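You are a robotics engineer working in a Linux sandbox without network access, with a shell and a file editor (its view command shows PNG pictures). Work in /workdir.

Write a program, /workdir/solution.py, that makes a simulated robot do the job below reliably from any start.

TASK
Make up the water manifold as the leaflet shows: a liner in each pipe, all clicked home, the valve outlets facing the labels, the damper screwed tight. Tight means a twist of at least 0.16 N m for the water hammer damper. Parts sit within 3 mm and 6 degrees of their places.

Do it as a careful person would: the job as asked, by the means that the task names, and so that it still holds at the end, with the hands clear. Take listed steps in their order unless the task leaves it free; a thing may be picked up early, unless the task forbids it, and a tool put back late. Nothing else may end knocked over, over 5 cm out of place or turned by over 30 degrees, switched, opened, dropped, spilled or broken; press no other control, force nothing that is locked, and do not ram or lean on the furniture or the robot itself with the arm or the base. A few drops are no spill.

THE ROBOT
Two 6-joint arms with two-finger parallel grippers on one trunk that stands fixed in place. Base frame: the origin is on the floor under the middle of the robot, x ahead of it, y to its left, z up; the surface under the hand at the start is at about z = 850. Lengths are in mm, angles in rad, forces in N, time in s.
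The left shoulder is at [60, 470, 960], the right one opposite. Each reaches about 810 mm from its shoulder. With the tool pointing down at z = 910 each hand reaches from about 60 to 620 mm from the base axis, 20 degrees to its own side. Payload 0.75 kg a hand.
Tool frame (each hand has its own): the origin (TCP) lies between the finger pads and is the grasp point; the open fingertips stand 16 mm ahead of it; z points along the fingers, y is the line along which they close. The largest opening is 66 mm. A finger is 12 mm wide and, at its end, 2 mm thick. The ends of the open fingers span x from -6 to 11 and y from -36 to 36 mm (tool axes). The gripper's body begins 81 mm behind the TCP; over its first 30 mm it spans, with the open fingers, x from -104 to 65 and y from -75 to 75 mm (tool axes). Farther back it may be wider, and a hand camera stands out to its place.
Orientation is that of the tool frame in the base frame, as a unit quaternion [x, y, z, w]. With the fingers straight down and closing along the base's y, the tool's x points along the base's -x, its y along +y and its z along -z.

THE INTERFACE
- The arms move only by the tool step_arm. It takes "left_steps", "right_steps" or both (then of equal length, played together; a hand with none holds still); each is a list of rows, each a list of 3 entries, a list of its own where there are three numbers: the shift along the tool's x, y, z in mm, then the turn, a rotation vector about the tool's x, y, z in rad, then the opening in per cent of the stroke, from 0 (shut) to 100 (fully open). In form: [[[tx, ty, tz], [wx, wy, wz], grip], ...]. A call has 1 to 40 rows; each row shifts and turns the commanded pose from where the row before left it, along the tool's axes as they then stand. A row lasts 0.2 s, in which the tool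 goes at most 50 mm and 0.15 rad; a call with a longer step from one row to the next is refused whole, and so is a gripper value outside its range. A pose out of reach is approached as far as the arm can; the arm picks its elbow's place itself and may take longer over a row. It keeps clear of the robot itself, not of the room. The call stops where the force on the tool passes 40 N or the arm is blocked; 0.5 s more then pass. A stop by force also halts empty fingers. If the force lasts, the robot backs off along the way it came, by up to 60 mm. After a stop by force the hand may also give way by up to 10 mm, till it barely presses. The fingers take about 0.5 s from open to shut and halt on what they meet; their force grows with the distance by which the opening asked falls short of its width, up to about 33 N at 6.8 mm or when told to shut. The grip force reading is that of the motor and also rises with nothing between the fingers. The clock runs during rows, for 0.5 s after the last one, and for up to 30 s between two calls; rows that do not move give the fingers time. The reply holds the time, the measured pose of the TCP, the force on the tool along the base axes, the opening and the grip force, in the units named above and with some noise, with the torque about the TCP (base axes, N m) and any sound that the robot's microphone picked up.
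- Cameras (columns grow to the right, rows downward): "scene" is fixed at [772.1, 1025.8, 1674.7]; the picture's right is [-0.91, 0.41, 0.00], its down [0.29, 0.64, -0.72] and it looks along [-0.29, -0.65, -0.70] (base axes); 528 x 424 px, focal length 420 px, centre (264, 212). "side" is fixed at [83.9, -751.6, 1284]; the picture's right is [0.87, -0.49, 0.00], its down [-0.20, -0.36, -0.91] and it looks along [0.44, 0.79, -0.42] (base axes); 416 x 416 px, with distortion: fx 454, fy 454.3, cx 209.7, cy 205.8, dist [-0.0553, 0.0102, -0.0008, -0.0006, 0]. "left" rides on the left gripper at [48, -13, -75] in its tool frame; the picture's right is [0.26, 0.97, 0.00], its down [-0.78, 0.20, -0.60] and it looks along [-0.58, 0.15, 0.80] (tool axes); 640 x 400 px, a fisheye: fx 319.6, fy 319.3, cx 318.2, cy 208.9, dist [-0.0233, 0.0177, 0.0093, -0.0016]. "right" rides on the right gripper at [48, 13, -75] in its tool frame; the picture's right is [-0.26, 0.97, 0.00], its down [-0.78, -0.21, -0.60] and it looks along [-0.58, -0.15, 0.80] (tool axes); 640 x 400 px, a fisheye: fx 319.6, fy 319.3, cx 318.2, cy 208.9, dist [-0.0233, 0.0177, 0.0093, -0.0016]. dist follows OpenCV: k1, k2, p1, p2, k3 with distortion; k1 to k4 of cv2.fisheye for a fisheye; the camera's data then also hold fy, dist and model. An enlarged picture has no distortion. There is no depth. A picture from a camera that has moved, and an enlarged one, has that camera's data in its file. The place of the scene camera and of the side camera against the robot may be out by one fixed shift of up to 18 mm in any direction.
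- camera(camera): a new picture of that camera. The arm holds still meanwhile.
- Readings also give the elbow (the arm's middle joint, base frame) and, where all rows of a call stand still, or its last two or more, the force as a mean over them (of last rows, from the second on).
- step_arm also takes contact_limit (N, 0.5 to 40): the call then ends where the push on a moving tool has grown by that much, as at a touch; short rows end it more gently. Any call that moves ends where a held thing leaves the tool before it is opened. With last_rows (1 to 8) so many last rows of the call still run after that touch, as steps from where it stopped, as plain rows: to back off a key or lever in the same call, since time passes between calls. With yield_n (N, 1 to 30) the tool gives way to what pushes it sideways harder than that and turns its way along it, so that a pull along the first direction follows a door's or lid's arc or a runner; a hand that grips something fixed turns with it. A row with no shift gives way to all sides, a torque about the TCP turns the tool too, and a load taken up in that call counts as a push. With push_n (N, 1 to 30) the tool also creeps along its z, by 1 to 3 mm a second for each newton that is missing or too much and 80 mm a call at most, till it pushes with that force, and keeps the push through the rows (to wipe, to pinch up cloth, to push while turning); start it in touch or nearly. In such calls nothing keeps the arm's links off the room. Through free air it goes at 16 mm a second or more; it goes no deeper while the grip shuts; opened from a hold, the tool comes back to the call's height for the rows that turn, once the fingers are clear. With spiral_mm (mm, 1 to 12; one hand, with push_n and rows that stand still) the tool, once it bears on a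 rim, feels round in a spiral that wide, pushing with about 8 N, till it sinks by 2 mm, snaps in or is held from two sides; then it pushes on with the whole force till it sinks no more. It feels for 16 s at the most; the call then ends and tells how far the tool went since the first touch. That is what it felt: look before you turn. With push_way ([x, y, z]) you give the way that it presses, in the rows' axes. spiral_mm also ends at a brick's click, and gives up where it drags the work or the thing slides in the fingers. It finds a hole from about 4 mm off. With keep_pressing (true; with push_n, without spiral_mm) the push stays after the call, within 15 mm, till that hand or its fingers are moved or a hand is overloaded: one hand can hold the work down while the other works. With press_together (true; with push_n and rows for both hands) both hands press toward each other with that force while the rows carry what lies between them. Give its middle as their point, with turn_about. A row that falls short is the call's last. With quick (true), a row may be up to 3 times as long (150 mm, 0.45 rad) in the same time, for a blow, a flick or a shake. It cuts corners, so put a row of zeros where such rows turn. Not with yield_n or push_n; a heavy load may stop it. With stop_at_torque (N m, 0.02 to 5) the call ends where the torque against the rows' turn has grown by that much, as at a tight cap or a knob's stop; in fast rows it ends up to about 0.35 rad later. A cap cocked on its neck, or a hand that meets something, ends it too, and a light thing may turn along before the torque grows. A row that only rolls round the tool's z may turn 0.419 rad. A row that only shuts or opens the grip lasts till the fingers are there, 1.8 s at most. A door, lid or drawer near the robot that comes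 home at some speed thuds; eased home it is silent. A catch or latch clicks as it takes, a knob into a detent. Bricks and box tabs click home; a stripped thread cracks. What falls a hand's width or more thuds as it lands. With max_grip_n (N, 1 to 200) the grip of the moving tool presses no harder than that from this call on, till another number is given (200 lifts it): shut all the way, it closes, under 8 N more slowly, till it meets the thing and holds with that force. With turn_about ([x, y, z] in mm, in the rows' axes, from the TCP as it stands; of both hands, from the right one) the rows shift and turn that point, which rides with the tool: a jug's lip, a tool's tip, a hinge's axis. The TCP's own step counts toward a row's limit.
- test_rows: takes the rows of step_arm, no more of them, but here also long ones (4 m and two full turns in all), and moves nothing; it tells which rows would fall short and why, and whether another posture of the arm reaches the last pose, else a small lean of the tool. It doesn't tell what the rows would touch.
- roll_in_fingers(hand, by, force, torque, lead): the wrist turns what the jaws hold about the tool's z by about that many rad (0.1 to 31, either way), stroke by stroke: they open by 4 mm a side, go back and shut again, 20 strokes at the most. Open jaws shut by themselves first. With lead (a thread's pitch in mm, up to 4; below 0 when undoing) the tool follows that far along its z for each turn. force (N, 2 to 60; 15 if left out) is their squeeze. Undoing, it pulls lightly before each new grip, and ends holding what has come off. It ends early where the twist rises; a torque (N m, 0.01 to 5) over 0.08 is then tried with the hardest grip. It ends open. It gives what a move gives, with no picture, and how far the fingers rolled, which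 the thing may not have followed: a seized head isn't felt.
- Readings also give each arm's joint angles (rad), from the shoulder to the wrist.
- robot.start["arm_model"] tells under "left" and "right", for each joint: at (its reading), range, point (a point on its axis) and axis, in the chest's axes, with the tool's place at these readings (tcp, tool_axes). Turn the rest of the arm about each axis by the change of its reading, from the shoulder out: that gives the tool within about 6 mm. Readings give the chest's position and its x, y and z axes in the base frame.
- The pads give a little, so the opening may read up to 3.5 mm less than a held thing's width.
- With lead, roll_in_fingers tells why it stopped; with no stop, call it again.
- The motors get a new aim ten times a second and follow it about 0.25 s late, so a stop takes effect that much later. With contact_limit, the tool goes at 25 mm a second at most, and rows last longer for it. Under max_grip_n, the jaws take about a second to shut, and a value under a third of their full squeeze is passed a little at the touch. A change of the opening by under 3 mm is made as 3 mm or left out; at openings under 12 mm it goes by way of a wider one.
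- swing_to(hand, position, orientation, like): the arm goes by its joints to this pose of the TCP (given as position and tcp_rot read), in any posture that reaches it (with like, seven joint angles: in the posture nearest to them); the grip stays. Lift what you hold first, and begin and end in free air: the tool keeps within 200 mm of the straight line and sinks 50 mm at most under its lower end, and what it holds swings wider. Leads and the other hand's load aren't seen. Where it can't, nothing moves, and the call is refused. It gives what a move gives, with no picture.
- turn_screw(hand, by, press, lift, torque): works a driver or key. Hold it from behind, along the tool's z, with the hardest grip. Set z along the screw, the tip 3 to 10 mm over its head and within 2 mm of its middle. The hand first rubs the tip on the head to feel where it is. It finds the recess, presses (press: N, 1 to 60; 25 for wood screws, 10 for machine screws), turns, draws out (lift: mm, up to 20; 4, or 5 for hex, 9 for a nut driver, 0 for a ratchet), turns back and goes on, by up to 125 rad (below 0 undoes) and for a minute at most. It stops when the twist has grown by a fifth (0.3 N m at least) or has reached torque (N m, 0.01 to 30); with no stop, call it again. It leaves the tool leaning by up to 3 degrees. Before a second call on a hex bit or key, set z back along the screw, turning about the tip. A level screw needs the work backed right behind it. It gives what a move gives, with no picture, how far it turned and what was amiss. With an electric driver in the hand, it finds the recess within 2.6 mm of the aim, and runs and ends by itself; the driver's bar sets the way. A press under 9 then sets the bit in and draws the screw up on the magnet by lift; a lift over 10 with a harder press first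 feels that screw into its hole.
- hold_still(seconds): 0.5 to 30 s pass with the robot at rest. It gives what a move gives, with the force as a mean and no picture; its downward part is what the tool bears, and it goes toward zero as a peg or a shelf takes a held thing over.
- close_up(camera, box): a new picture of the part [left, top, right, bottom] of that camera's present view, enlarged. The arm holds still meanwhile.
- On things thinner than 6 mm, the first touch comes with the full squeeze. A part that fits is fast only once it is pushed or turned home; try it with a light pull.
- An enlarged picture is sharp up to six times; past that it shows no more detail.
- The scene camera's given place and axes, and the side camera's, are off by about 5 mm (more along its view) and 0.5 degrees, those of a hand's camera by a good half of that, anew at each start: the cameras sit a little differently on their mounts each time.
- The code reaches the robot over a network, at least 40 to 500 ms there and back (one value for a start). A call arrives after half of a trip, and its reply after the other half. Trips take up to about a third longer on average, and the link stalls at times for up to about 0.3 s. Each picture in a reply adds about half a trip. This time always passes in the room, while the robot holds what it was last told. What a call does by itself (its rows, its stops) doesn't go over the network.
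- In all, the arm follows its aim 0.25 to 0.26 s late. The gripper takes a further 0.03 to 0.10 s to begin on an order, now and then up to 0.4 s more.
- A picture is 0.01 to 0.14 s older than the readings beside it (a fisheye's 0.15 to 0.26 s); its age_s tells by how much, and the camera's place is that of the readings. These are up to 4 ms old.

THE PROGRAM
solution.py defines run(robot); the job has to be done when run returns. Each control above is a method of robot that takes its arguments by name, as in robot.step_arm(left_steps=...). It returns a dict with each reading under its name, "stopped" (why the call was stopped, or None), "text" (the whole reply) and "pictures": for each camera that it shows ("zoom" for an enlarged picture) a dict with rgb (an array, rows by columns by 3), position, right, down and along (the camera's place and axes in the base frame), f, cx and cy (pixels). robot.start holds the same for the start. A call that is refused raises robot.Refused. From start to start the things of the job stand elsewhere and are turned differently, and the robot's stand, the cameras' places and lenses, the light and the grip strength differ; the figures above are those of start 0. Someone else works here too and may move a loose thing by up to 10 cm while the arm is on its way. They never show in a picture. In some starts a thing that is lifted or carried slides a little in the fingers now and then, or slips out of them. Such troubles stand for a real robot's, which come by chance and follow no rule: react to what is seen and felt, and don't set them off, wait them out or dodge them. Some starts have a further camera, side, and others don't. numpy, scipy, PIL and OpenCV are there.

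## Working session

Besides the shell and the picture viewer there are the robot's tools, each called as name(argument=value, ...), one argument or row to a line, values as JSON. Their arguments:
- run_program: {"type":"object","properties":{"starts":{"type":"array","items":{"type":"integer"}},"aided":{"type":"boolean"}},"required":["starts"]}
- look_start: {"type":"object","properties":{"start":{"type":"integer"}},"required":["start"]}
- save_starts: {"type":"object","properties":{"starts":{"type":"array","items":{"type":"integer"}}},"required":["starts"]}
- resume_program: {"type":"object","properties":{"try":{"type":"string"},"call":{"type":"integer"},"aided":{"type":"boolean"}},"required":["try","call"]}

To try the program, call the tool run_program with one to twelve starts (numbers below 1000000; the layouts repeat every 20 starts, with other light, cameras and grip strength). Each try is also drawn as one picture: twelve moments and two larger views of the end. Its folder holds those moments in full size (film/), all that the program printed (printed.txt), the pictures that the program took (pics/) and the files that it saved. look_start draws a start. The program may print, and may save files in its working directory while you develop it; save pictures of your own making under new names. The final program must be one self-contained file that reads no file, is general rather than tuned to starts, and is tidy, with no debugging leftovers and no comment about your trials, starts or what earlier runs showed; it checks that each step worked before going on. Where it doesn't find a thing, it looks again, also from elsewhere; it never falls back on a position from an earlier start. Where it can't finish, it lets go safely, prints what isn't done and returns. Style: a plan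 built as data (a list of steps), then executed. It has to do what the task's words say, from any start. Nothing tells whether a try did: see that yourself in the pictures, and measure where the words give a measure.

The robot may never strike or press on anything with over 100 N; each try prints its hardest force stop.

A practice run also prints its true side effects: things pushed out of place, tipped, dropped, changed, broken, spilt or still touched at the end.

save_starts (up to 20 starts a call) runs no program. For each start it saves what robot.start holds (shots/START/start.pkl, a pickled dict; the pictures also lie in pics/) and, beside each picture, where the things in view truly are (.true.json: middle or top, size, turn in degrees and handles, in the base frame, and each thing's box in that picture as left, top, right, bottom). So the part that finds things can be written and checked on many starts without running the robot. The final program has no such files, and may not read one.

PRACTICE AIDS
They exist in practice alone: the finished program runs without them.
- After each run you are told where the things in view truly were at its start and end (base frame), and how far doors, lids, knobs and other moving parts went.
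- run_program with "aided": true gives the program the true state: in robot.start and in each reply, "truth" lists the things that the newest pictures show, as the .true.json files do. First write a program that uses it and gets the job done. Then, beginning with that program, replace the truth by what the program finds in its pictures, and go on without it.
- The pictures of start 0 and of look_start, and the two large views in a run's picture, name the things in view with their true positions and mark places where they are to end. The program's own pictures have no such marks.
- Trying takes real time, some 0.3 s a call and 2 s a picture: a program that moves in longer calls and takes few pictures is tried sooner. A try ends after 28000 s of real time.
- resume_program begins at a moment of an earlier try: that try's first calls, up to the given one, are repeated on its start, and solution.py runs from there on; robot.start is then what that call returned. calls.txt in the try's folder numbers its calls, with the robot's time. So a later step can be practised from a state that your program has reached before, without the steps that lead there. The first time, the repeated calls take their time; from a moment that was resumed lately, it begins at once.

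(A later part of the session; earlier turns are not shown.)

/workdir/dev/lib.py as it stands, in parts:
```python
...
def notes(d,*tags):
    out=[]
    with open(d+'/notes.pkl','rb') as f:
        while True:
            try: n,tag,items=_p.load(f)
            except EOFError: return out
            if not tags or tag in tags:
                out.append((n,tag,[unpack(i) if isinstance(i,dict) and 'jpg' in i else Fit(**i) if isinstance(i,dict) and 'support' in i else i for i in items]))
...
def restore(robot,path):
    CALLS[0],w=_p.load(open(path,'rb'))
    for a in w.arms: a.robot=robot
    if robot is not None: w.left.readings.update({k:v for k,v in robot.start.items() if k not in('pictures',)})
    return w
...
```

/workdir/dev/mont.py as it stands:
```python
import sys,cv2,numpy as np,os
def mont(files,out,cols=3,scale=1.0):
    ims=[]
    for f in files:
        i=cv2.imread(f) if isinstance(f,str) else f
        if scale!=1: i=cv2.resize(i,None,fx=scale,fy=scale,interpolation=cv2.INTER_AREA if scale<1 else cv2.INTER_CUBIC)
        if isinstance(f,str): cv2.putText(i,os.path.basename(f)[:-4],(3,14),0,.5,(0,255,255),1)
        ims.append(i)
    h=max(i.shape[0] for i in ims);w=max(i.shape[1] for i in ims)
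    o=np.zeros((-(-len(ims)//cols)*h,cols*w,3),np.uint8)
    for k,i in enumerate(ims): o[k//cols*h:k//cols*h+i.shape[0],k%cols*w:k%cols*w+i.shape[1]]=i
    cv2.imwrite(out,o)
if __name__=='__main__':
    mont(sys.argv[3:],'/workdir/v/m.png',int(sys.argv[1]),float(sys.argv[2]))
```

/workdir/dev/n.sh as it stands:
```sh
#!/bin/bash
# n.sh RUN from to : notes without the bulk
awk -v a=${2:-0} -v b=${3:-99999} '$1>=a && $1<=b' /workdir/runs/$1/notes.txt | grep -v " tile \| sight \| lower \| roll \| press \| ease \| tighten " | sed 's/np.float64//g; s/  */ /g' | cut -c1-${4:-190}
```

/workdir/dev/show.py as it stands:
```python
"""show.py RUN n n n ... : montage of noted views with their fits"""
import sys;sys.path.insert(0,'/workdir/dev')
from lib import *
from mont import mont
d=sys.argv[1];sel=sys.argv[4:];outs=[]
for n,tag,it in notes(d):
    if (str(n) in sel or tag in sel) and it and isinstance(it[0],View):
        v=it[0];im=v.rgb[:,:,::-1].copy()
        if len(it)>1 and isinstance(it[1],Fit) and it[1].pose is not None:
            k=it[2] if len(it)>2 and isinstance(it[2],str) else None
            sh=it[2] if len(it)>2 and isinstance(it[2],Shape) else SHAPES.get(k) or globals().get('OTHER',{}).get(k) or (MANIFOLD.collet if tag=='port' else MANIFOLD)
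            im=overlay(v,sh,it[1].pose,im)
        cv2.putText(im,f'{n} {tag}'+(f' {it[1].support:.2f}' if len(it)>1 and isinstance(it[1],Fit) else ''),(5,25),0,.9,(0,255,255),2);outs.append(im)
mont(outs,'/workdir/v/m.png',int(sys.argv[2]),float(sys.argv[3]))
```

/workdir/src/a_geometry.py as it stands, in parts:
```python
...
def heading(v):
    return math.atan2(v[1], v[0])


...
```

run_program(
  starts=[17,19,24,23,32,34,37,39,30,31],
  aided=true,
)

```text
start 17: the program ran to its end; ended at 1842 s after 1294 calls; force stops 0; side effects: none; picture: runs/030_start17/film.png
truly, at the start (base frame, mm): brass manifold middle [385.0, 130.0, 887.0], turned -90.0 degrees; pipe liner middle [280.0, 339.0, 863.0], turned -80.0 degrees; pipe liner middle [625.0, 321.0, 863.0], turned -59.0 degrees; pipe liner middle [501.0, 170.0, 863.0], turned 40.0 degrees; pipe liner middle [470.0, 212.0, 863.0], turned -80.0 degrees; short pipe middle [419.0, 391.0, 898.0], turned -91.0 degrees; appliance valve middle [300.0, 193.0, 862.0], turned 83.0 degrees; blue handwheel middle [335.0, -425.0, 861.0], turned -165.0 degrees; long pipe middle [463.0, 390.0, 920.0], turned -91.0 degrees; appliance valve middle [442.0, -180.0, 862.0], turned 113.0 degrees; green handwheel middle [334.0, -219.0, 861.0], turned -96.0 degrees; short pipe middle [375.0, 392.0, 898.0], turned -91.0 degrees; appliance valve middle [333.0, -144.0, 862.0], turned 4.0 degrees; yellow handwheel middle [418.0, -105.0, 861.0], turned -110.0 degrees; pipe stub middle [485.0, 76.0, 857.0], turned 98.0 degrees; stop end middle [396.0, -263.0, 862.0], turned -102.0 degrees
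truly, at the end (base frame, mm): brass manifold middle [353.0, 136.0, 887.0], turned -100.0 degrees; pipe liner middle [361.0, 135.0, 975.0], turned -136.0 degrees; pipe liner middle [350.0, 76.0, 949.0], turned -78.0 degrees; pipe liner middle [372.0, 194.0, 1019.0], turned 74.0 degrees; pipe liner middle [382.0, 253.0, 975.0], turned 27.0 degrees; short pipe middle [382.0, 253.0, 945.0], turned -36.0 degrees; appliance valve middle [353.0, 136.0, 998.0], turned -100.0 degrees; blue handwheel middle [381.0, 253.0, 1030.0], turned 166.0 degrees; long pipe middle [371.0, 194.0, 967.0], turned -72.0 degrees; appliance valve middle [373.0, 253.0, 997.0], turned -93.0 degrees; green handwheel middle [372.0, 194.0, 1074.0], turned -111.0 degrees; short pipe middle [361.0, 135.0, 945.0], turned 171.0 degrees; appliance valve middle [363.0, 195.0, 1041.0], turned -99.0 degrees; yellow handwheel middle [361.0, 135.0, 1030.0], turned -69.0 degrees; pipe stub middle [351.0, 76.0, 932.0], turned 111.0 degrees; stop end middle [351.0, 76.0, 957.0], turned 15.0 degrees
valve on the sink port: the right hand was stopped on its way
valve on the sink port: its outlet looks turned by 6 degrees
all steps are done

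start 19: the program ran to its end; ended at 1381 s after 1136 calls; force stops 0; side effects: none; picture: runs/030_start19/film.png
truly, at the start (base frame, mm): brass manifold middle [385.0, 180.0, 887.0], turned -90.0 degrees; pipe liner middle [312.0, 107.0, 863.0], turned 82.0 degrees; pipe liner middle [482.0, 280.0, 863.0], turned 125.0 degrees; pipe liner middle [384.0, 396.0, 869.0], turned -95.0 degrees; pipe liner middle [480.0, 72.0, 863.0], turned -153.0 degrees; short pipe middle [389.0, 451.0, 898.0], turned -95.0 degrees; appliance valve middle [406.0, -42.0, 862.0], turned -102.0 degrees; blue handwheel middle [305.0, -61.0, 861.0], turned -123.0 degrees; long pipe middle [432.0, 448.0, 920.0], turned -95.0 degrees; appliance valve middle [465.0, 228.0, 862.0], turned 89.0 degrees; green handwheel middle [477.0, 23.0, 861.0], turned 5.0 degrees; short pipe middle [345.0, 455.0, 898.0], turned -95.0 degrees; appliance valve middle [452.0, -51.0, 862.0], turned 115.0 degrees; yellow handwheel middle [321.0, -132.0, 861.0], turned 44.0 degrees; pipe stub middle [297.0, 265.0, 857.0], turned 173.0 degrees; stop end middle [410.0, -139.0, 862.0], turned 10.0 degrees
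truly, at the end (base frame, mm): brass manifold middle [385.0, 182.0, 887.0], turned -93.0 degrees; pipe liner middle [393.0, 181.0, 975.0], turned 47.0 degrees; pipe liner middle [399.0, 301.0, 975.0], turned 46.0 degrees; pipe liner middle [396.0, 241.0, 1019.0], turned -46.0 degrees; pipe liner middle [390.0, 121.0, 949.0], turned 176.0 degrees; short pipe middle [393.0, 181.0, 945.0], turned -173.0 degrees; appliance valve middle [388.0, 241.0, 1041.0], turned -93.0 degrees; blue handwheel middle [399.0, 301.0, 1030.0], turned -109.0 degrees; long pipe middle [396.0, 241.0, 967.0], turned 124.0 degrees; appliance valve middle [385.0, 181.0, 997.0], turned -94.0 degrees; green handwheel middle [396.0, 241.0, 1074.0], turned 65.0 degrees; short pipe middle [399.0, 301.0, 945.0], turned -81.0 degrees; appliance valve middle [391.0, 302.0, 997.0], turned -94.0 degrees; yellow handwheel middle [392.0, 181.0, 1030.0], turned 134.0 degrees; pipe stub middle [390.0, 121.0, 932.0], turned 1.0 degrees; stop end middle [390.0, 121.0, 957.0], turned -165.0 degrees
valve on the dishes port: the valve is not where it was seen
all steps are done

start 24: the program ran to its end; ended at 1896 s after 1236 calls; force stops 0; side effects: none; picture: runs/030_start24/film.png
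truly, at the start (base frame, mm): brass manifold middle [435.0, 180.0, 887.0], turned -90.0 degrees; pipe liner middle [506.0, 120.0, 863.0], turned -66.0 degrees; pipe liner middle [341.0, 222.0, 863.0], turned 179.0 degrees; pipe liner middle [517.0, 83.0, 863.0], turned -141.0 degrees; pipe liner middle [359.0, 64.0, 863.0], turned -146.0 degrees; short pipe middle [452.0, 453.0, 898.0], turned -90.0 degrees; appliance valve middle [514.0, -294.0, 862.0], turned 157.0 degrees; blue handwheel middle [364.0, -92.0, 861.0], turned 72.0 degrees; long pipe middle [496.0, 453.0, 920.0], turned -90.0 degrees; appliance valve middle [461.0, -92.0, 862.0], turned 119.0 degrees; green handwheel middle [520.0, -92.0, 861.0], turned -128.0 degrees; short pipe middle [408.0, 453.0, 898.0], turned -90.0 degrees; appliance valve middle [436.0, -191.0, 881.0], turned -93.0 degrees; yellow handwheel middle [435.0, -24.0, 861.0], turned 74.0 degrees; pipe stub middle [522.0, 342.0, 857.0], turned 168.0 degrees; stop end middle [498.0, -176.0, 862.0], turned 94.0 degrees
truly, at the end (base frame, mm): brass manifold middle [412.0, 206.0, 887.0], turned -92.0 degrees; pipe liner middle [425.0, 325.0, 975.0], turned -103.0 degrees; pipe liner middle [423.0, 265.0, 1019.0], turned -38.0 degrees; pipe liner middle [421.0, 205.0, 975.0], turned -58.0 degrees; pipe liner middle [418.0, 145.0, 949.0], turned 163.0 degrees; short pipe middle [420.0, 205.0, 945.0], turned -112.0 degrees; appliance valve middle [415.0, 266.0, 1041.0], turned -93.0 degrees; blue handwheel middle [425.0, 325.0, 1030.0], turned 71.0 degrees; long pipe middle [423.0, 265.0, 967.0], turned -92.0 degrees; appliance valve middle [417.0, 325.0, 997.0], turned -94.0 degrees; green handwheel middle [423.0, 265.0,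 1074.0], turned -114.0 degrees; short pipe middle [425.0, 325.0, 945.0], turned 113.0 degrees; appliance valve middle [412.0, 205.0, 997.0], turned -93.0 degrees; yellow handwheel middle [420.0, 205.0, 1030.0], turned 119.0 degrees; pipe stub middle [418.0, 145.0, 932.0], turned -120.0 degrees; stop end middle [418.0, 145.0, 957.0], turned -165.0 degrees
green wheel on the washer port: the green wheel is not where it was seen
all steps are done

start 23: the program ran to its end; ended at 1883 s after 1408 calls; force stops 1, the hardest at 40 N; side effects: none; picture: runs/030_start23/film.png
truly, at the start (base frame, mm): brass manifold middle [435.0, 232.0, 887.0], turned -89.0 degrees; pipe liner middle [542.0, 445.0, 863.0], turned -81.0 degrees; pipe liner middle [340.0, 206.0, 863.0], turned 66.0 degrees; pipe liner middle [514.0, 327.0, 863.0], turned -107.0 degrees; pipe liner middle [356.0, 301.0, 863.0], turned -66.0 degrees; short pipe middle [448.0, 492.0, 898.0], turned -94.0 degrees; appliance valve middle [447.0, -8.0, 862.0], turned -165.0 degrees; blue handwheel middle [375.0, -15.0, 861.0], turned -37.0 degrees; long pipe middle [492.0, 489.0, 920.0], turned -94.0 degrees; appliance valve middle [514.0, -40.0, 862.0], turned -139.0 degrees; green handwheel middle [499.0, -154.0, 861.0], turned 147.0 degrees; short pipe middle [404.0, 495.0, 898.0], turned -94.0 degrees; appliance valve middle [466.0, -224.0, 862.0], turned -61.0 degrees; yellow handwheel middle [371.0, -99.0, 861.0], turned 178.0 degrees; pipe stub middle [541.0, 510.0, 857.0], turned -97.0 degrees; stop end middle [429.0, -135.0, 862.0], turned 100.0 degrees
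truly, at the end (base frame, mm): brass manifold middle [437.0, 233.0, 887.0], turned -90.0 degrees; pipe liner middle [446.0, 353.0, 975.0], turned -140.0 degrees; pipe liner middle [445.0, 293.0, 1019.0], turned 158.0 degrees; pipe liner middle [444.0, 174.0, 949.0], turned -64.0 degrees; pipe liner middle [445.0, 233.0, 975.0], turned 19.0 degrees; short pipe middle [446.0, 353.0, 945.0], turned -7.0 degrees; appliance valve middle [437.0, 293.0, 1041.0], turned -90.0 degrees; blue handwheel middle [446.0, 353.0, 1030.0], turned -37.0 degrees; long pipe middle [445.0, 293.0, 967.0], turned -73.0 degrees; appliance valve middle [437.0, 354.0, 997.0], turned -91.0 degrees; green handwheel middle [444.0, 294.0, 1074.0], turned -140.0 degrees; short pipe middle [445.0, 233.0, 945.0], turned -174.0 degrees; appliance valve middle [436.0, 233.0, 997.0], turned -91.0 degrees; yellow handwheel middle [445.0, 233.0, 1030.0], turned -13.0 degrees; pipe stub middle [444.0, 173.0, 932.0], turned -102.0 degrees; stop end middle [444.0, 173.0, 957.0], turned -150.0 degrees
damper on the damper port: the damper met the rim
pipe stub on the spare port: a finger met something beside the pipe stub
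valve on the sink port: the valve is not where it was seen
yellow wheel on the dishes port: the yellow wheel was not yet home
all steps are done

start 32: the program ran to its end; ended at 2277 s after 1319 calls; force stops 0; side effects: none; picture: runs/030_start32/film.png
truly, at the start (base frame, mm): brass manifold middle [385.0, 130.0, 887.0], turned -90.0 degrees; pipe liner middle [285.0, 407.0, 863.0], turned 172.0 degrees; pipe liner middle [376.0, 350.0, 869.0], turned -91.0 degrees; pipe liner middle [294.0, 17.0, 863.0], turned 147.0 degrees; pipe liner middle [312.0, 215.0, 863.0], turned 108.0 degrees; short pipe middle [421.0, 406.0, 898.0], turned -91.0 degrees; appliance valve middle [472.0, -17.0, 862.0], turned 2.0 degrees; blue handwheel middle [477.0, 125.0, 861.0], turned 170.0 degrees; long pipe middle [465.0, 405.0, 920.0], turned -91.0 degrees; appliance valve middle [469.0, 55.0, 862.0], turned -126.0 degrees; green handwheel middle [307.0, -73.0, 861.0], turned -16.0 degrees; short pipe middle [377.0, 406.0, 898.0], turned -91.0 degrees; appliance valve middle [403.0, -382.0, 862.0], turned -171.0 degrees; yellow handwheel middle [483.0, 223.0, 861.0], turned 121.0 degrees; pipe stub middle [308.0, 295.0, 857.0], turned 15.0 degrees; stop end middle [468.0, -142.0, 862.0], turned -107.0 degrees
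truly, at the end (base frame, mm): brass manifold middle [365.0, 147.0, 887.0], turned -96.0 degrees; pipe liner middle [385.0, 266.0, 975.0], turned -144.0 degrees; pipe liner middle [412.0, 196.0, 874.0], turned -168.0 degrees; pipe liner middle [379.0, 206.0, 1019.0], turned 125.0 degrees; pipe liner middle [372.0, 146.0, 975.0], turned -101.0 degrees; short pipe middle [373.0, 146.0, 945.0], turned -46.0 degrees; appliance valve middle [472.0, -17.0, 862.0], turned 2.0 degrees; blue handwheel middle [477.0, 125.0, 861.0], turned 170.0 degrees; long pipe middle [379.0, 206.0, 967.0], turned -69.0 degrees; appliance valve middle [469.0, 55.0, 862.0], turned -126.0 degrees; green handwheel middle [307.0, -73.0, 861.0], turned -16.0 degrees; short pipe middle [385.0, 266.0, 945.0], turned 115.0 degrees; appliance valve middle [403.0, -382.0, 862.0], turned -171.0 degrees; yellow handwheel middle [483.0, 223.0, 861.0], turned 121.0 degrees; pipe stub middle [367.0, 87.0, 932.0], turned -69.0 degrees; stop end middle [468.0, -142.0, 862.0], turned -107.0 degrees
liner on the washer port: the liner met the rim
liner on the washer port: the liner is not in its place
liner on the spare port: the jaws did not get the liner
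liner on the spare port: the jaws did not get the liner
liner on the spare port: the liner is not where it was seen
liner on the spare port: the liner is not where it was seen
liner on the spare port: the liner is not where it was seen
stopped: no liner was found
not done: liner on the spare port; stop end on the spare port; valve on the sink port; valve on the dishes port; valve on the washer port; blue wheel on the sink port; yellow wheel on the dishes port; green wheel on the washer port

start 34: the program ran to its end; ended at 2290 s after 1561 calls; force stops 0; side effects: none; picture: runs/030_start34/film.png
truly, at the start (base frame, mm): brass manifold middle [378.0, 182.0, 887.0], turned -88.0 degrees; pipe liner middle [287.0, 227.0, 863.0], turned -118.0 degrees; pipe liner middle [446.0, 384.0, 863.0], turned -5.0 degrees; pipe liner middle [450.0, 416.0, 863.0], turned 86.0 degrees; pipe liner middle [392.0, 399.0, 869.0], turned -89.0 degrees; short pipe middle [347.0, 454.0, 898.0], turned -89.0 degrees; appliance valve middle [278.0, 111.0, 862.0], turned 91.0 degrees; blue handwheel middle [342.0, -175.0, 861.0], turned 89.0 degrees; long pipe middle [391.0, 455.0, 920.0], turned -89.0 degrees; appliance valve middle [365.0, -43.0, 862.0], turned 82.0 degrees; green handwheel middle [274.0, -326.0, 861.0], turned -98.0 degrees; short pipe middle [303.0, 453.0, 898.0], turned -89.0 degrees; appliance valve middle [423.0, -142.0, 862.0], turned 1.0 degrees; yellow handwheel middle [363.0, -306.0, 861.0], turned -13.0 degrees; pipe stub middle [259.0, 452.0, 885.0], turned -89.0 degrees; stop end middle [249.0, -130.0, 862.0], turned 51.0 degrees
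truly, at the end (base frame, mm): brass manifold middle [374.0, 183.0, 887.0], turned -90.0 degrees; pipe liner middle [382.0, 304.0, 975.0], turned -11.0 degrees; short pipe middle [382.0, 183.0, 945.0], turned -175.0 degrees; appliance valve middle [374.0, 243.0, 1041.0], turned -91.0 degrees; blue handwheel middle [382.0, 303.0, 1030.0], turned 134.0 degrees; long pipe middle [382.0, 243.0, 967.0], turned 114.0 degrees; appliance valve middle [373.0, 183.0, 997.0], turned -90.0 degrees; green handwheel middle [381.0, 243.0, 1074.0], turned 8.0 degrees; short pipe middle [382.0, 303.0, 945.0], turned 139.0 degrees; appliance valve middle [374.0, 303.0, 997.0], turned -90.0 degrees; yellow handwheel middle [382.0, 183.0, 1030.0], turned 62.0 degrees; pipe stub middle [381.0, 123.0, 932.0], turned -69.0 degrees; stop end middle [381.0, 123.0, 957.0], turned 14.0 degrees; water hammer damper middle [381.0, 63.0, 955.0], turned -14.0 degrees; mixer handle middle [345.0, -659.0, 991.0], turned -90.0 degrees; damper holder middle [290.0, -245.0, 858.0], turned -90.0 degrees
liner on the washer port: the liner is not where it was seen
all steps are done

start 37: the program ran to its end; ended at 2086 s after 1292 calls; force stops 0; side effects: none; picture: runs/030_start37/film.png
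truly, at the start (base frame, mm): brass manifold middle [385.0, 130.0, 887.0], turned -90.0 degrees; pipe liner middle [280.0, 339.0, 863.0], turned -80.0 degrees; pipe liner middle [625.0, 321.0, 863.0], turned -59.0 degrees; pipe liner middle [501.0, 170.0, 863.0], turned 40.0 degrees; pipe liner middle [470.0, 212.0, 863.0], turned -80.0 degrees; short pipe middle [419.0, 391.0, 898.0], turned -91.0 degrees; appliance valve middle [300.0, 193.0, 862.0], turned 83.0 degrees; blue handwheel middle [335.0, -425.0, 861.0], turned -165.0 degrees; long pipe middle [463.0, 390.0, 920.0], turned -91.0 degrees; appliance valve middle [442.0, -180.0, 862.0], turned 113.0 degrees; green handwheel middle [334.0, -219.0, 861.0], turned -96.0 degrees; short pipe middle [375.0, 392.0, 898.0], turned -91.0 degrees; appliance valve middle [333.0, -144.0, 862.0], turned 4.0 degrees; yellow handwheel middle [418.0, -105.0, 861.0], turned -110.0 degrees; pipe stub middle [484.0, 76.0, 857.0], turned 98.0 degrees; stop end middle [396.0, -263.0, 862.0], turned -102.0 degrees
truly, at the end (base frame, mm): brass manifold middle [361.0, 145.0, 887.0], turned -96.0 degrees; pipe liner middle [368.0, 144.0, 975.0], turned -152.0 degrees; pipe liner middle [362.0, 85.0, 949.0], turned -75.0 degrees; pipe liner middle [375.0, 204.0, 1019.0], turned 71.0 degrees; pipe liner middle [380.0, 264.0, 975.0], turned -13.0 degrees; short pipe middle [368.0, 144.0, 945.0], turned -46.0 degrees; appliance valve middle [366.0, 205.0, 1041.0], turned -96.0 degrees; blue handwheel middle [380.0, 264.0, 1030.0], turned -136.0 degrees; long pipe middle [374.0, 204.0, 967.0], turned -69.0 degrees; appliance valve middle [360.0, 145.0, 997.0], turned -96.0 degrees; green handwheel middle [374.0, 204.0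, 1074.0], turned -124.0 degrees; short pipe middle [380.0, 264.0, 945.0], turned 113.0 degrees; appliance valve middle [372.0, 265.0, 997.0], turned -96.0 degrees; yellow handwheel middle [369.0, 144.0, 1030.0], turned 175.0 degrees; pipe stub middle [362.0, 85.0, 932.0], turned 70.0 degrees; stop end middle [362.0, 85.0, 957.0], turned 15.0 degrees
damper on the damper port: the right hand was stopped on its way
valve on the washer port: the left hand was stopped on its way
all steps are done

start 39: the program ran to its end; ended at 1671 s after 1312 calls; force stops 0; side effects: none; picture: runs/030_start39/film.png
truly, at the start (base frame, mm): brass manifold middle [385.0, 180.0, 887.0], turned -90.0 degrees; pipe liner middle [312.0, 107.0, 863.0], turned 82.0 degrees; pipe liner middle [482.0, 280.0, 863.0], turned 125.0 degrees; pipe liner middle [384.0, 396.0, 869.0], turned -95.0 degrees; pipe liner middle [480.0, 72.0, 863.0], turned -153.0 degrees; short pipe middle [389.0, 451.0, 898.0], turned -95.0 degrees; appliance valve middle [406.0, -42.0, 862.0], turned -102.0 degrees; blue handwheel middle [305.0, -61.0, 861.0], turned -123.0 degrees; long pipe middle [432.0, 448.0, 920.0], turned -95.0 degrees; appliance valve middle [465.0, 227.0, 862.0], turned 89.0 degrees; green handwheel middle [477.0, 23.0, 861.0], turned 5.0 degrees; short pipe middle [345.0, 455.0, 898.0], turned -95.0 degrees; appliance valve middle [452.0, -51.0, 862.0], turned 115.0 degrees; yellow handwheel middle [321.0, -132.0, 861.0], turned 44.0 degrees; pipe stub middle [297.0, 265.0, 857.0], turned 173.0 degrees; stop end middle [410.0, -139.0, 862.0], turned 10.0 degrees
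truly, at the end (base frame, mm): brass manifold middle [385.0, 181.0, 887.0], turned -91.0 degrees; pipe liner middle [395.0, 240.0, 1019.0], turned -114.0 degrees; pipe liner middle [396.0, 300.0, 975.0], turned 89.0 degrees; pipe liner middle [392.0, 121.0, 949.0], turned -61.0 degrees; pipe liner middle [393.0, 181.0, 975.0], turned 151.0 degrees; short pipe middle [393.0, 181.0, 945.0], turned -173.0 degrees; appliance valve middle [385.0, 180.0, 997.0], turned -93.0 degrees; blue handwheel middle [396.0, 301.0, 1030.0], turned -109.0 degrees; long pipe middle [395.0, 241.0, 967.0], turned 122.0 degrees; appliance valve middle [388.0, 301.0, 997.0], turned -92.0 degrees; green handwheel middle [394.0, 241.0, 1074.0], turned 96.0 degrees; short pipe middle [396.0, 300.0, 945.0], turned -80.0 degrees; appliance valve middle [386.0, 241.0, 1041.0], turned -91.0 degrees; yellow handwheel middle [393.0, 179.0, 1030.0], turned 12.0 degrees; pipe stub middle [392.0, 121.0, 932.0], turned -68.0 degrees; stop end middle [392.0, 121.0, 957.0], turned -165.0 degrees
damper on the damper port: the right hand was stopped on its way
pipe stub on the spare port: the pipe stub is not where it was seen
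valve on the sink port: the valve met the rim
all steps are done

start 30: the program ran to its end; ended at 1731 s after 1153 calls; force stops 0; side effects: none; picture: runs/030_start30/film.png
truly, at the start (base frame, mm): brass manifold middle [335.0, 130.0, 887.0], turned -90.0 degrees; pipe liner middle [226.0, 396.0, 863.0], turned 10.0 degrees; pipe liner middle [427.0, 244.0, 863.0], turned 26.0 degrees; pipe liner middle [435.0, 32.0, 863.0], turned -63.0 degrees; pipe liner middle [232.0, 300.0, 863.0], turned -156.0 degrees; short pipe middle [344.0, 406.0, 898.0], turned -90.0 degrees; appliance valve middle [418.0, -345.0, 862.0], turned -67.0 degrees; blue handwheel middle [372.0, -91.0, 861.0], turned 1.0 degrees; long pipe middle [388.0, 407.0, 920.0], turned -90.0 degrees; appliance valve middle [346.0, -216.0, 862.0], turned 93.0 degrees; green handwheel middle [339.0, -357.0, 861.0], turned 93.0 degrees; short pipe middle [300.0, 406.0, 898.0], turned -90.0 degrees; appliance valve middle [258.0, -87.0, 862.0], turned 74.0 degrees; yellow handwheel middle [419.0, -35.0, 861.0], turned -173.0 degrees; pipe stub middle [249.0, 247.0, 857.0], turned 176.0 degrees; stop end middle [386.0, -151.0, 862.0], turned 141.0 degrees
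truly, at the end (base frame, mm): brass manifold middle [335.0, 130.0, 887.0], turned -91.0 degrees; pipe liner middle [342.0, 70.0, 949.0], turned -55.0 degrees; pipe liner middle [344.0, 250.0, 975.0], turned -73.0 degrees; pipe liner middle [343.0, 130.0, 975.0], turned -106.0 degrees; pipe liner middle [343.0, 189.0, 1019.0], turned -77.0 degrees; short pipe middle [343.0, 130.0, 945.0], turned -173.0 degrees; appliance valve middle [334.0, 130.0, 997.0], turned -91.0 degrees; blue handwheel middle [344.0, 250.0, 1030.0], turned 62.0 degrees; long pipe middle [343.0, 190.0, 967.0], turned 113.0 degrees; appliance valve middle [335.0, 190.0, 1041.0], turned -91.0 degrees; green handwheel middle [343.0, 190.0, 1074.0], turned 34.0 degrees; short pipe middle [344.0, 250.0, 945.0], turned 138.0 degrees; appliance valve middle [336.0, 250.0, 997.0], turned -91.0 degrees; yellow handwheel middle [343.0, 130.0, 1030.0], turned 97.0 degrees; pipe stub middle [342.0, 70.0, 932.0], turned 2.0 degrees; stop end middle [342.0, 70.0, 957.0], turned -150.0 degrees
all steps are done

start 31: the program ran to its end; ended at 1779 s after 1315 calls; force stops 0; side effects: none; picture: runs/030_start31/film.png
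truly, at the start (base frame, mm): brass manifold middle [335.0, 80.0, 887.0], turned -90.0 degrees; pipe liner middle [348.0, 264.0, 856.0], turned 0.0 degrees; pipe liner middle [451.0, 210.0, 863.0], turned -12.0 degrees; pipe liner middle [253.0, 149.0, 863.0], turned -174.0 degrees; pipe liner middle [421.0, 91.0, 863.0], turned 19.0 degrees; short pipe middle [344.0, 358.0, 898.0], turned -86.0 degrees; appliance valve middle [420.0, 154.0, 862.0], turned -106.0 degrees; blue handwheel middle [283.0, -184.0, 861.0], turned -92.0 degrees; long pipe middle [388.0, 362.0, 920.0], turned -86.0 degrees; appliance valve middle [419.0, 23.0, 862.0], turned 4.0 degrees; green handwheel middle [240.0, -241.0, 861.0], turned -106.0 degrees; short pipe middle [300.0, 355.0, 898.0], turned -86.0 degrees; appliance valve middle [355.0, -258.0, 862.0], turned -128.0 degrees; yellow handwheel middle [411.0, -362.0, 861.0], turned -6.0 degrees; pipe stub middle [410.0, 229.0, 857.0], turned 81.0 degrees; stop end middle [361.0, -145.0, 862.0], turned 173.0 degrees
truly, at the end (base frame, mm): brass manifold middle [334.0, 80.0, 887.0], turned -90.0 degrees; pipe liner middle [342.0, 20.0, 949.0], turned 174.0 degrees; pipe liner middle [343.0, 200.0, 975.0], turned 30.0 degrees; pipe liner middle [342.0, 140.0, 1019.0], turned -47.0 degrees; pipe liner middle [342.0, 79.0, 975.0], turned 5.0 degrees; short pipe middle [342.0, 80.0, 945.0], turned -112.0 degrees; appliance valve middle [334.0, 80.0, 997.0], turned -90.0 degrees; blue handwheel middle [342.0, 200.0, 1030.0], turned 178.0 degrees; long pipe middle [342.0, 140.0, 967.0], turned -78.0 degrees; appliance valve middle [334.0, 140.0, 1041.0], turned -90.0 degrees; green handwheel middle [342.0, 140.0, 1074.0], turned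 -167.0 degrees; short pipe middle [343.0, 200.0, 945.0], turned 39.0 degrees; appliance valve middle [334.0, 200.0, 997.0], turned -91.0 degrees; yellow handwheel middle [342.0, 80.0, 1030.0], turned -126.0 degrees; pipe stub middle [342.0, 20.0, 932.0], turned -34.0 degrees; stop end middle [342.0, 20.0, 957.0], turned 16.0 degrees
pipe stub on the spare port: the pipe stub is not where it was seen
pipe stub on the spare port: the left hand does not reach that far
liner on the spare port: a finger met something beside the liner
all steps are done
```

```bash
cd /workdir; dev/n.sh 030_start17 0 2000 220 | grep -n -E "STEP|TROUBLE" | tail -16; awk '/STEP valve on the sink/{p=1} /STEP valve on the dishes/{p=0} p' runs/030_start17/notes.txt | grep -v " tile " | sed 's/np.float64//g; s/  */ /g' | cut -c1-200 | head -80
```

```text
120:316 STEP liner on the washer port 866.80 cp 6 call 591
132:339 STEP liner on the dishes port 916.70 cp 7 call 630
144:367 STEP liner on the spare port 965.90 cp 8 call 668
156:393 STEP stop end on the spare port 1019.50 cp 9 call 709
173:432 STEP valve on the sink port 1106.90 cp 10 call 770
178:437 TROUBLE valve on the sink port Trouble('the right hand was stopped on its way') 
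195:474 STEP valve on the dishes port 1223.00 cp 11 call 848
222:527 STEP valve on the washer port 1372.10 cp 12 call 945
240:565 STEP blue wheel on the sink port 1473.30 cp 13 call 1020
259:620 STEP yellow wheel on the dishes port 1592.90 cp 14 call 1109
279:675 STEP green wheel on the washer port 1707.70 cp 15 call 1197
297:727 STEP damper on the damper port 1816.30 cp 16 call 1277
300:730 STEP green wheel on the washer port 1820.20 cp 17 call 1280
303:733 STEP blue wheel on the sink port 1824.10 cp 18 call 1283
306:736 STEP yellow wheel on the dishes port 1828.20 cp 19 call 1286
309:739 STEP stop end on the spare port 1832.50 cp 20 call 1289
432 STEP valve on the sink port 1106.90 cp 10 call 770
433 hold valve [ 326.2 -145.94 864.29] right side 180 -8 0 11 41.00 3.55
434 inspect view fit 0.90/188 valve [-0.99 -0.1 -0.59 0.49 -1.82 -0.11] [0.9]
435 inspect view fit 0.91/188 valve [-0.05 -0.07 0.39 0.18 0.17 0.25] [0.91]
436 take valve 23.90 33.40 [0.3, -0.4, 0.6]
437 TROUBLE valve on the sink port Trouble('the right hand was stopped on its way') 
438 hold valve [ 447.25 -189.02 864.29] right side 180 0 0 11 41.00 3.54
439 inspect view fit 0.87/174 valve [ 0.43 0.05 -1.88 0.08 -0.72 -0.07] [0.87]
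440 inspect view fit 0.87/187 valve [-0.06 0.02 0.62 -0.1 -0.28 0.06] [0.87]
441 take valve 23.90 33.70 [-2.7, -1.6, 3.0]
442 seat view fit 0.87/167 valve [-73.3 67.15 -73.06 -9.71 0.35 8.42] [ 0.46 -1.32 0.23] [ 1. 0.02 -0.01]
443 meeting top 4 457 [[ -0.37 0.78 -0.51] [ 332.3 -71.95 1022.33]]
444 seat view fit 0.80/167 valve [-73.72 66.76 -71.59 -9.25 -0.97 8.65] [0.87 0.37 0.28] [1. 0.02 0.02]
445 taker view fit 0.79/206 valve [-1.56 -0.05 -1.32 -0.54 -0.02 0.86]
446 taker view fit 0.82/204 valve [-0.05 0.31 -0.17 -0.24 0.29 0.2 ]
447 take valve 23.60 33.00 [-1.2, 1.4, 0.8]
448 seat view fit 0.78/170 valve [-179.83 1.04 0.01 0.58 0.05 44.7 ] [ 0.41 -0.38 -0.29] [-0.01 0.01 -1. ]
449 yaw 0.00 1.21 0.96 [ -0.16 24.34 -24.67]
450 seat view fit 0.83/169 valve [-179.23 0.84 0.59 0.99 -0.34 44.41] [ 0.41 -0.32 -0.03] [-0.01 0.01 -1. ]
451 target view fit 0.94/107 [-0.09 0.16 0. 0.79 -0.55 1.16]
452 lower [-1.32 2.17 15.78] [-2.5, 1.8, -1.0] [-0.14 0.61 -0.26]
453 lower [-0.51 1.12 14.1 ] [-3.8, 2.9, -1.5] [-0.15 0.49 -0.25]
454 lower [ 0.37 -0.49 12.41] [-2.7, 2.2, -0.4] [-0.24 0.61 -0.25]
455 lower [ 1.35 -1.17 9.9 ] [2.3, 0.0, 2.5] [-0.33 0.84 -0.23]
456 lower [ 0.38 -1. 7.7 ] [2.3, -0.3, 2.9] [-0.25 0.61 -0.22]
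457 lower [ 0.66 -1.1 5.9 ] [1.1, -0.9, 2.4] [-0.35 0.73 -0.21]
458 lower [-0.01 -1.04 5.13] [0.7, -1.6, 1.8] [-0.62 0.42 -0.21]
459 lower [-0.57 -0.04 3.02] [-0.1, -1.0, 2.9] [-0.52 0.18 -0.21]
460 lower [-0.55 0.26 0.31] [0.5, -1.0, 3.3] [-0.52 0.19 -0.2 ]
461 lower [-0.66 0.16 -0.49] [-1.9, 1.1, -0.4] [-0.54 0.06 -0.19]
462 lower [-0.66 0.16 -0.59] [-2.1, 0.6, 0.7] [-0.54 0.06 -0.19]
463 lower [ 0.87 0.03 -1.98] [-0.3, -0.5, 2.6] [-0.53 0.19 -0.18]
464 lower [-0.03 -0.04 -4.68] [0.8, -0.7, 3.0] [-0.54 0.08 -0.18]
465 press [ 0.15 -0.38 -16.81] [-0.6, 0.4, 11.0] 0 [-0.18 0.13 0.1 ]
466 press [ -0.2 -0.09 -17.93] [-1.3, 0.8, 12.6] 0 [ 0.02 -0.12 0.1 ]
467 press [ -0.19 0.1 -19.64] [4.7, -3.1, 16.0] 0 [ 0.11 -0.25 0.11]
468 press [ -0.23 0.03 -22.63] [5.8, -4.3, 21.1] 1 [ 0.07 -0.58 -0. ]
469 ease [ -0.06 -0.21 -22.64] [4.4, -3.1, 14.9] 1 [ 0.21 -0.49 0.11]
470 ease [ 0.01 -0.27 -22.63] [4.8, -3.2, 4.8] 1 [ 0.24 -0.26 0. ]
471 ease [ 0.38 -0.61 -22.66] [5.1, -4.5, 1.5] 1 [0.16 0.08 0. ]
472 base view fit 0.86/345 [ 0.22 0.09 -0.02 -0.31 0.68 -0.24]
473 fitted view fit 0.80/205 valve [-0.27 0.31 6.42 0.35 -0.38 0.42] [0.8, 0.8, 0.36, 0.34] True
```

```bash
cd /workdir; grep " base " runs/030_start17/notes.txt | sed 's/  */ /g'| cut -c1-120; python3 - <<'E'
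import sys;sys.path.insert(0,'/workdir/dev')
from lib import *
for n in range(0,21):
    s=restore(None,f'runs/030_start17/cp_{n}.pkl'); print(n,s.manifold[:3,3],round(heading(s.manifold[:3,0])/DEG,1))
import glob
print('valve yaw errors')
for d in sorted(glob.glob('runs/030_*')+glob.glob('runs/029_*')):
    print(d,[l.split('[')[1].split()[2] for l in open(d+'/notes.txt') if ' fitted ' in l and ' valve ' in l])
E
python3 dev/show.py runs/030_start17 3 0.42 448 450 473
```

```text
132 base view fit 0.92/253 [-0.16 0.24 -2.1 -6.08 -0.08 -0.37]
158 base view fit 0.90/391 [ 0.07 0.16 0.03 -0.27 0.6 -0.32]
203 base view fit 0.90/369 [ 0.17 0.17 -0.02 -0.2 -0.25 -0.51]
247 base view fit 0.90/362 [-0.01 0.41 0.02 -0.2 -0.34 -0.45]
289 base view fit 0.94/178 [ 0.05 0.29 0.07 0.44 -0.05 0.26]
313 base view fit 0.93/216 [ 0.34 0.3 -0.07 -0.69 0.68 -1.37]
336 base view fit 0.90/321 [ 0.14 0.4 0. 0.63 -0.09 -0.58]
364 base view fit 0.90/223 [ 0.09 0.38 0.06 -0.02 -0.24 0.12]
390 base view fit 0.90/283 [ 0.1 0.26 -0.04 -0.11 0.18 0.47]
430 base view fit 0.95/183 [ 0.08 0.3 0.02 0.13 -0.56 0.53]
472 base view fit 0.86/345 [ 0.22 0.09 -0.02 -0.31 0.68 -0.24]
525 base view fit 0.90/358 [0.2 0.28 0.03 0.2 0.05 0.27]
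563 base view fit 0.87/315 [ 0.21 0.28 0. -0.1 -0.19 -0.45]
618 base view fit 0.86/341 [ 0.24 0.15 -0. -0.18 0.41 -0.32]
673 base view fit 0.90/333 [-0.06 0.47 -0.06 0.02 -0.63 -0.25]
725 base view fit 0.88/320 [0.2 0.25 0.07 0.12 0.39 0.01]
728 base view fit 0.93/191 [-0. 0.27 -0.02 0.65 -0.61 0.71]
731 base view fit 0.86/329 [ 0.12 0.47 0.05 -0.98 0.33 -0.15]
734 base view fit 0.87/339 [ 0.23 0.19 -0.08 -0.19 0.39 -0.2 ]
737 base view fit 0.88/243 [ 0.11 0.33 0.05 0.35 -0.46 0.4 ]
740 base view fit 0.95/168 [ 0.08 0.19 -0.01 0.41 -0.1 0.56]
0 [394.91 128.91 851.4 ] -0.1
1 [362.92 133.72 851.4 ] -10.1
2 [362.75 134.36 851.4 ] -10.1
3 [362.52 134.15 851.4 ] -10.1
4 [362.26 133.85 851.4 ] -10.1
5 [362.69 133.72 851.4 ] -10.0
6 [362.12 134.51 851.4 ] -10.1
7 [362.73 134.31 851.4 ] -10.1
8 [362.67 134.07 851.4 ] -10.0
9 [362.6  134.27 851.4 ] -10.0
10 [362.63 133.7  851.4 ] -10.0
11 [362.44 134.42 851.4 ] -10.0
12 [362.65 134.44 851.4 ] -10.0
13 [362.52 134.27 851.4 ] -10.0
14 [362.41 134.7  851.4 ] -10.0
15 [362.32 134.07 851.4 ] -10.1
16 [362.51 134.43 851.4 ] -10.0
17 [363.05 133.72 851.4 ] -10.0
18 [362.14 134.22 851.4 ] -10.0
19 [362.01 134.63 851.4 ] -10.0
20 [362.28 134.12 851.4 ] -10.0
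valve yaw errors
runs/029_start10 ['-0.15', '-0.8', '-0.55']
runs/029_start11 ['-0.06', '-0.21', '-0.35']
runs/029_start13 ['-0.74', '-0.77', '0.44']
runs/029_start14 ['-0.62', '-0.49', '-0.58']
runs/029_start15 ['-0.95', '-1.07', '-0.44']
runs/029_start17 []
runs/029_start18 ['-0.12', '-0.43', '-0.29']
runs/029_start19 []
runs/029_start3 ['-1.16', '0.15', '0.46']
runs/029_start7 ['-0.46', '-0.45', '0.07']
runs/030_start17 ['6.42', '-0.38', '0.33']
runs/030_start19 ['-0.32', '-0.52', '-0.53']
runs/030_start23 ['-0.1', '-0.51', '0.69']
runs/030_start24 ['-0.61', '-0.85', '-1.14']
runs/030_start30 ['-0.33', '-0.37', '-0.1']
runs/030_start31 ['-0.96', '-0.13', '-0.31']
runs/030_start32 []
runs/030_start34 ['-0.17', '-0.24', '-0.54']
runs/030_start37 ['-0.5', '-0.55', '-0.35']
runs/030_start39 ['-1.01', '-0.01', '-0.11']
```

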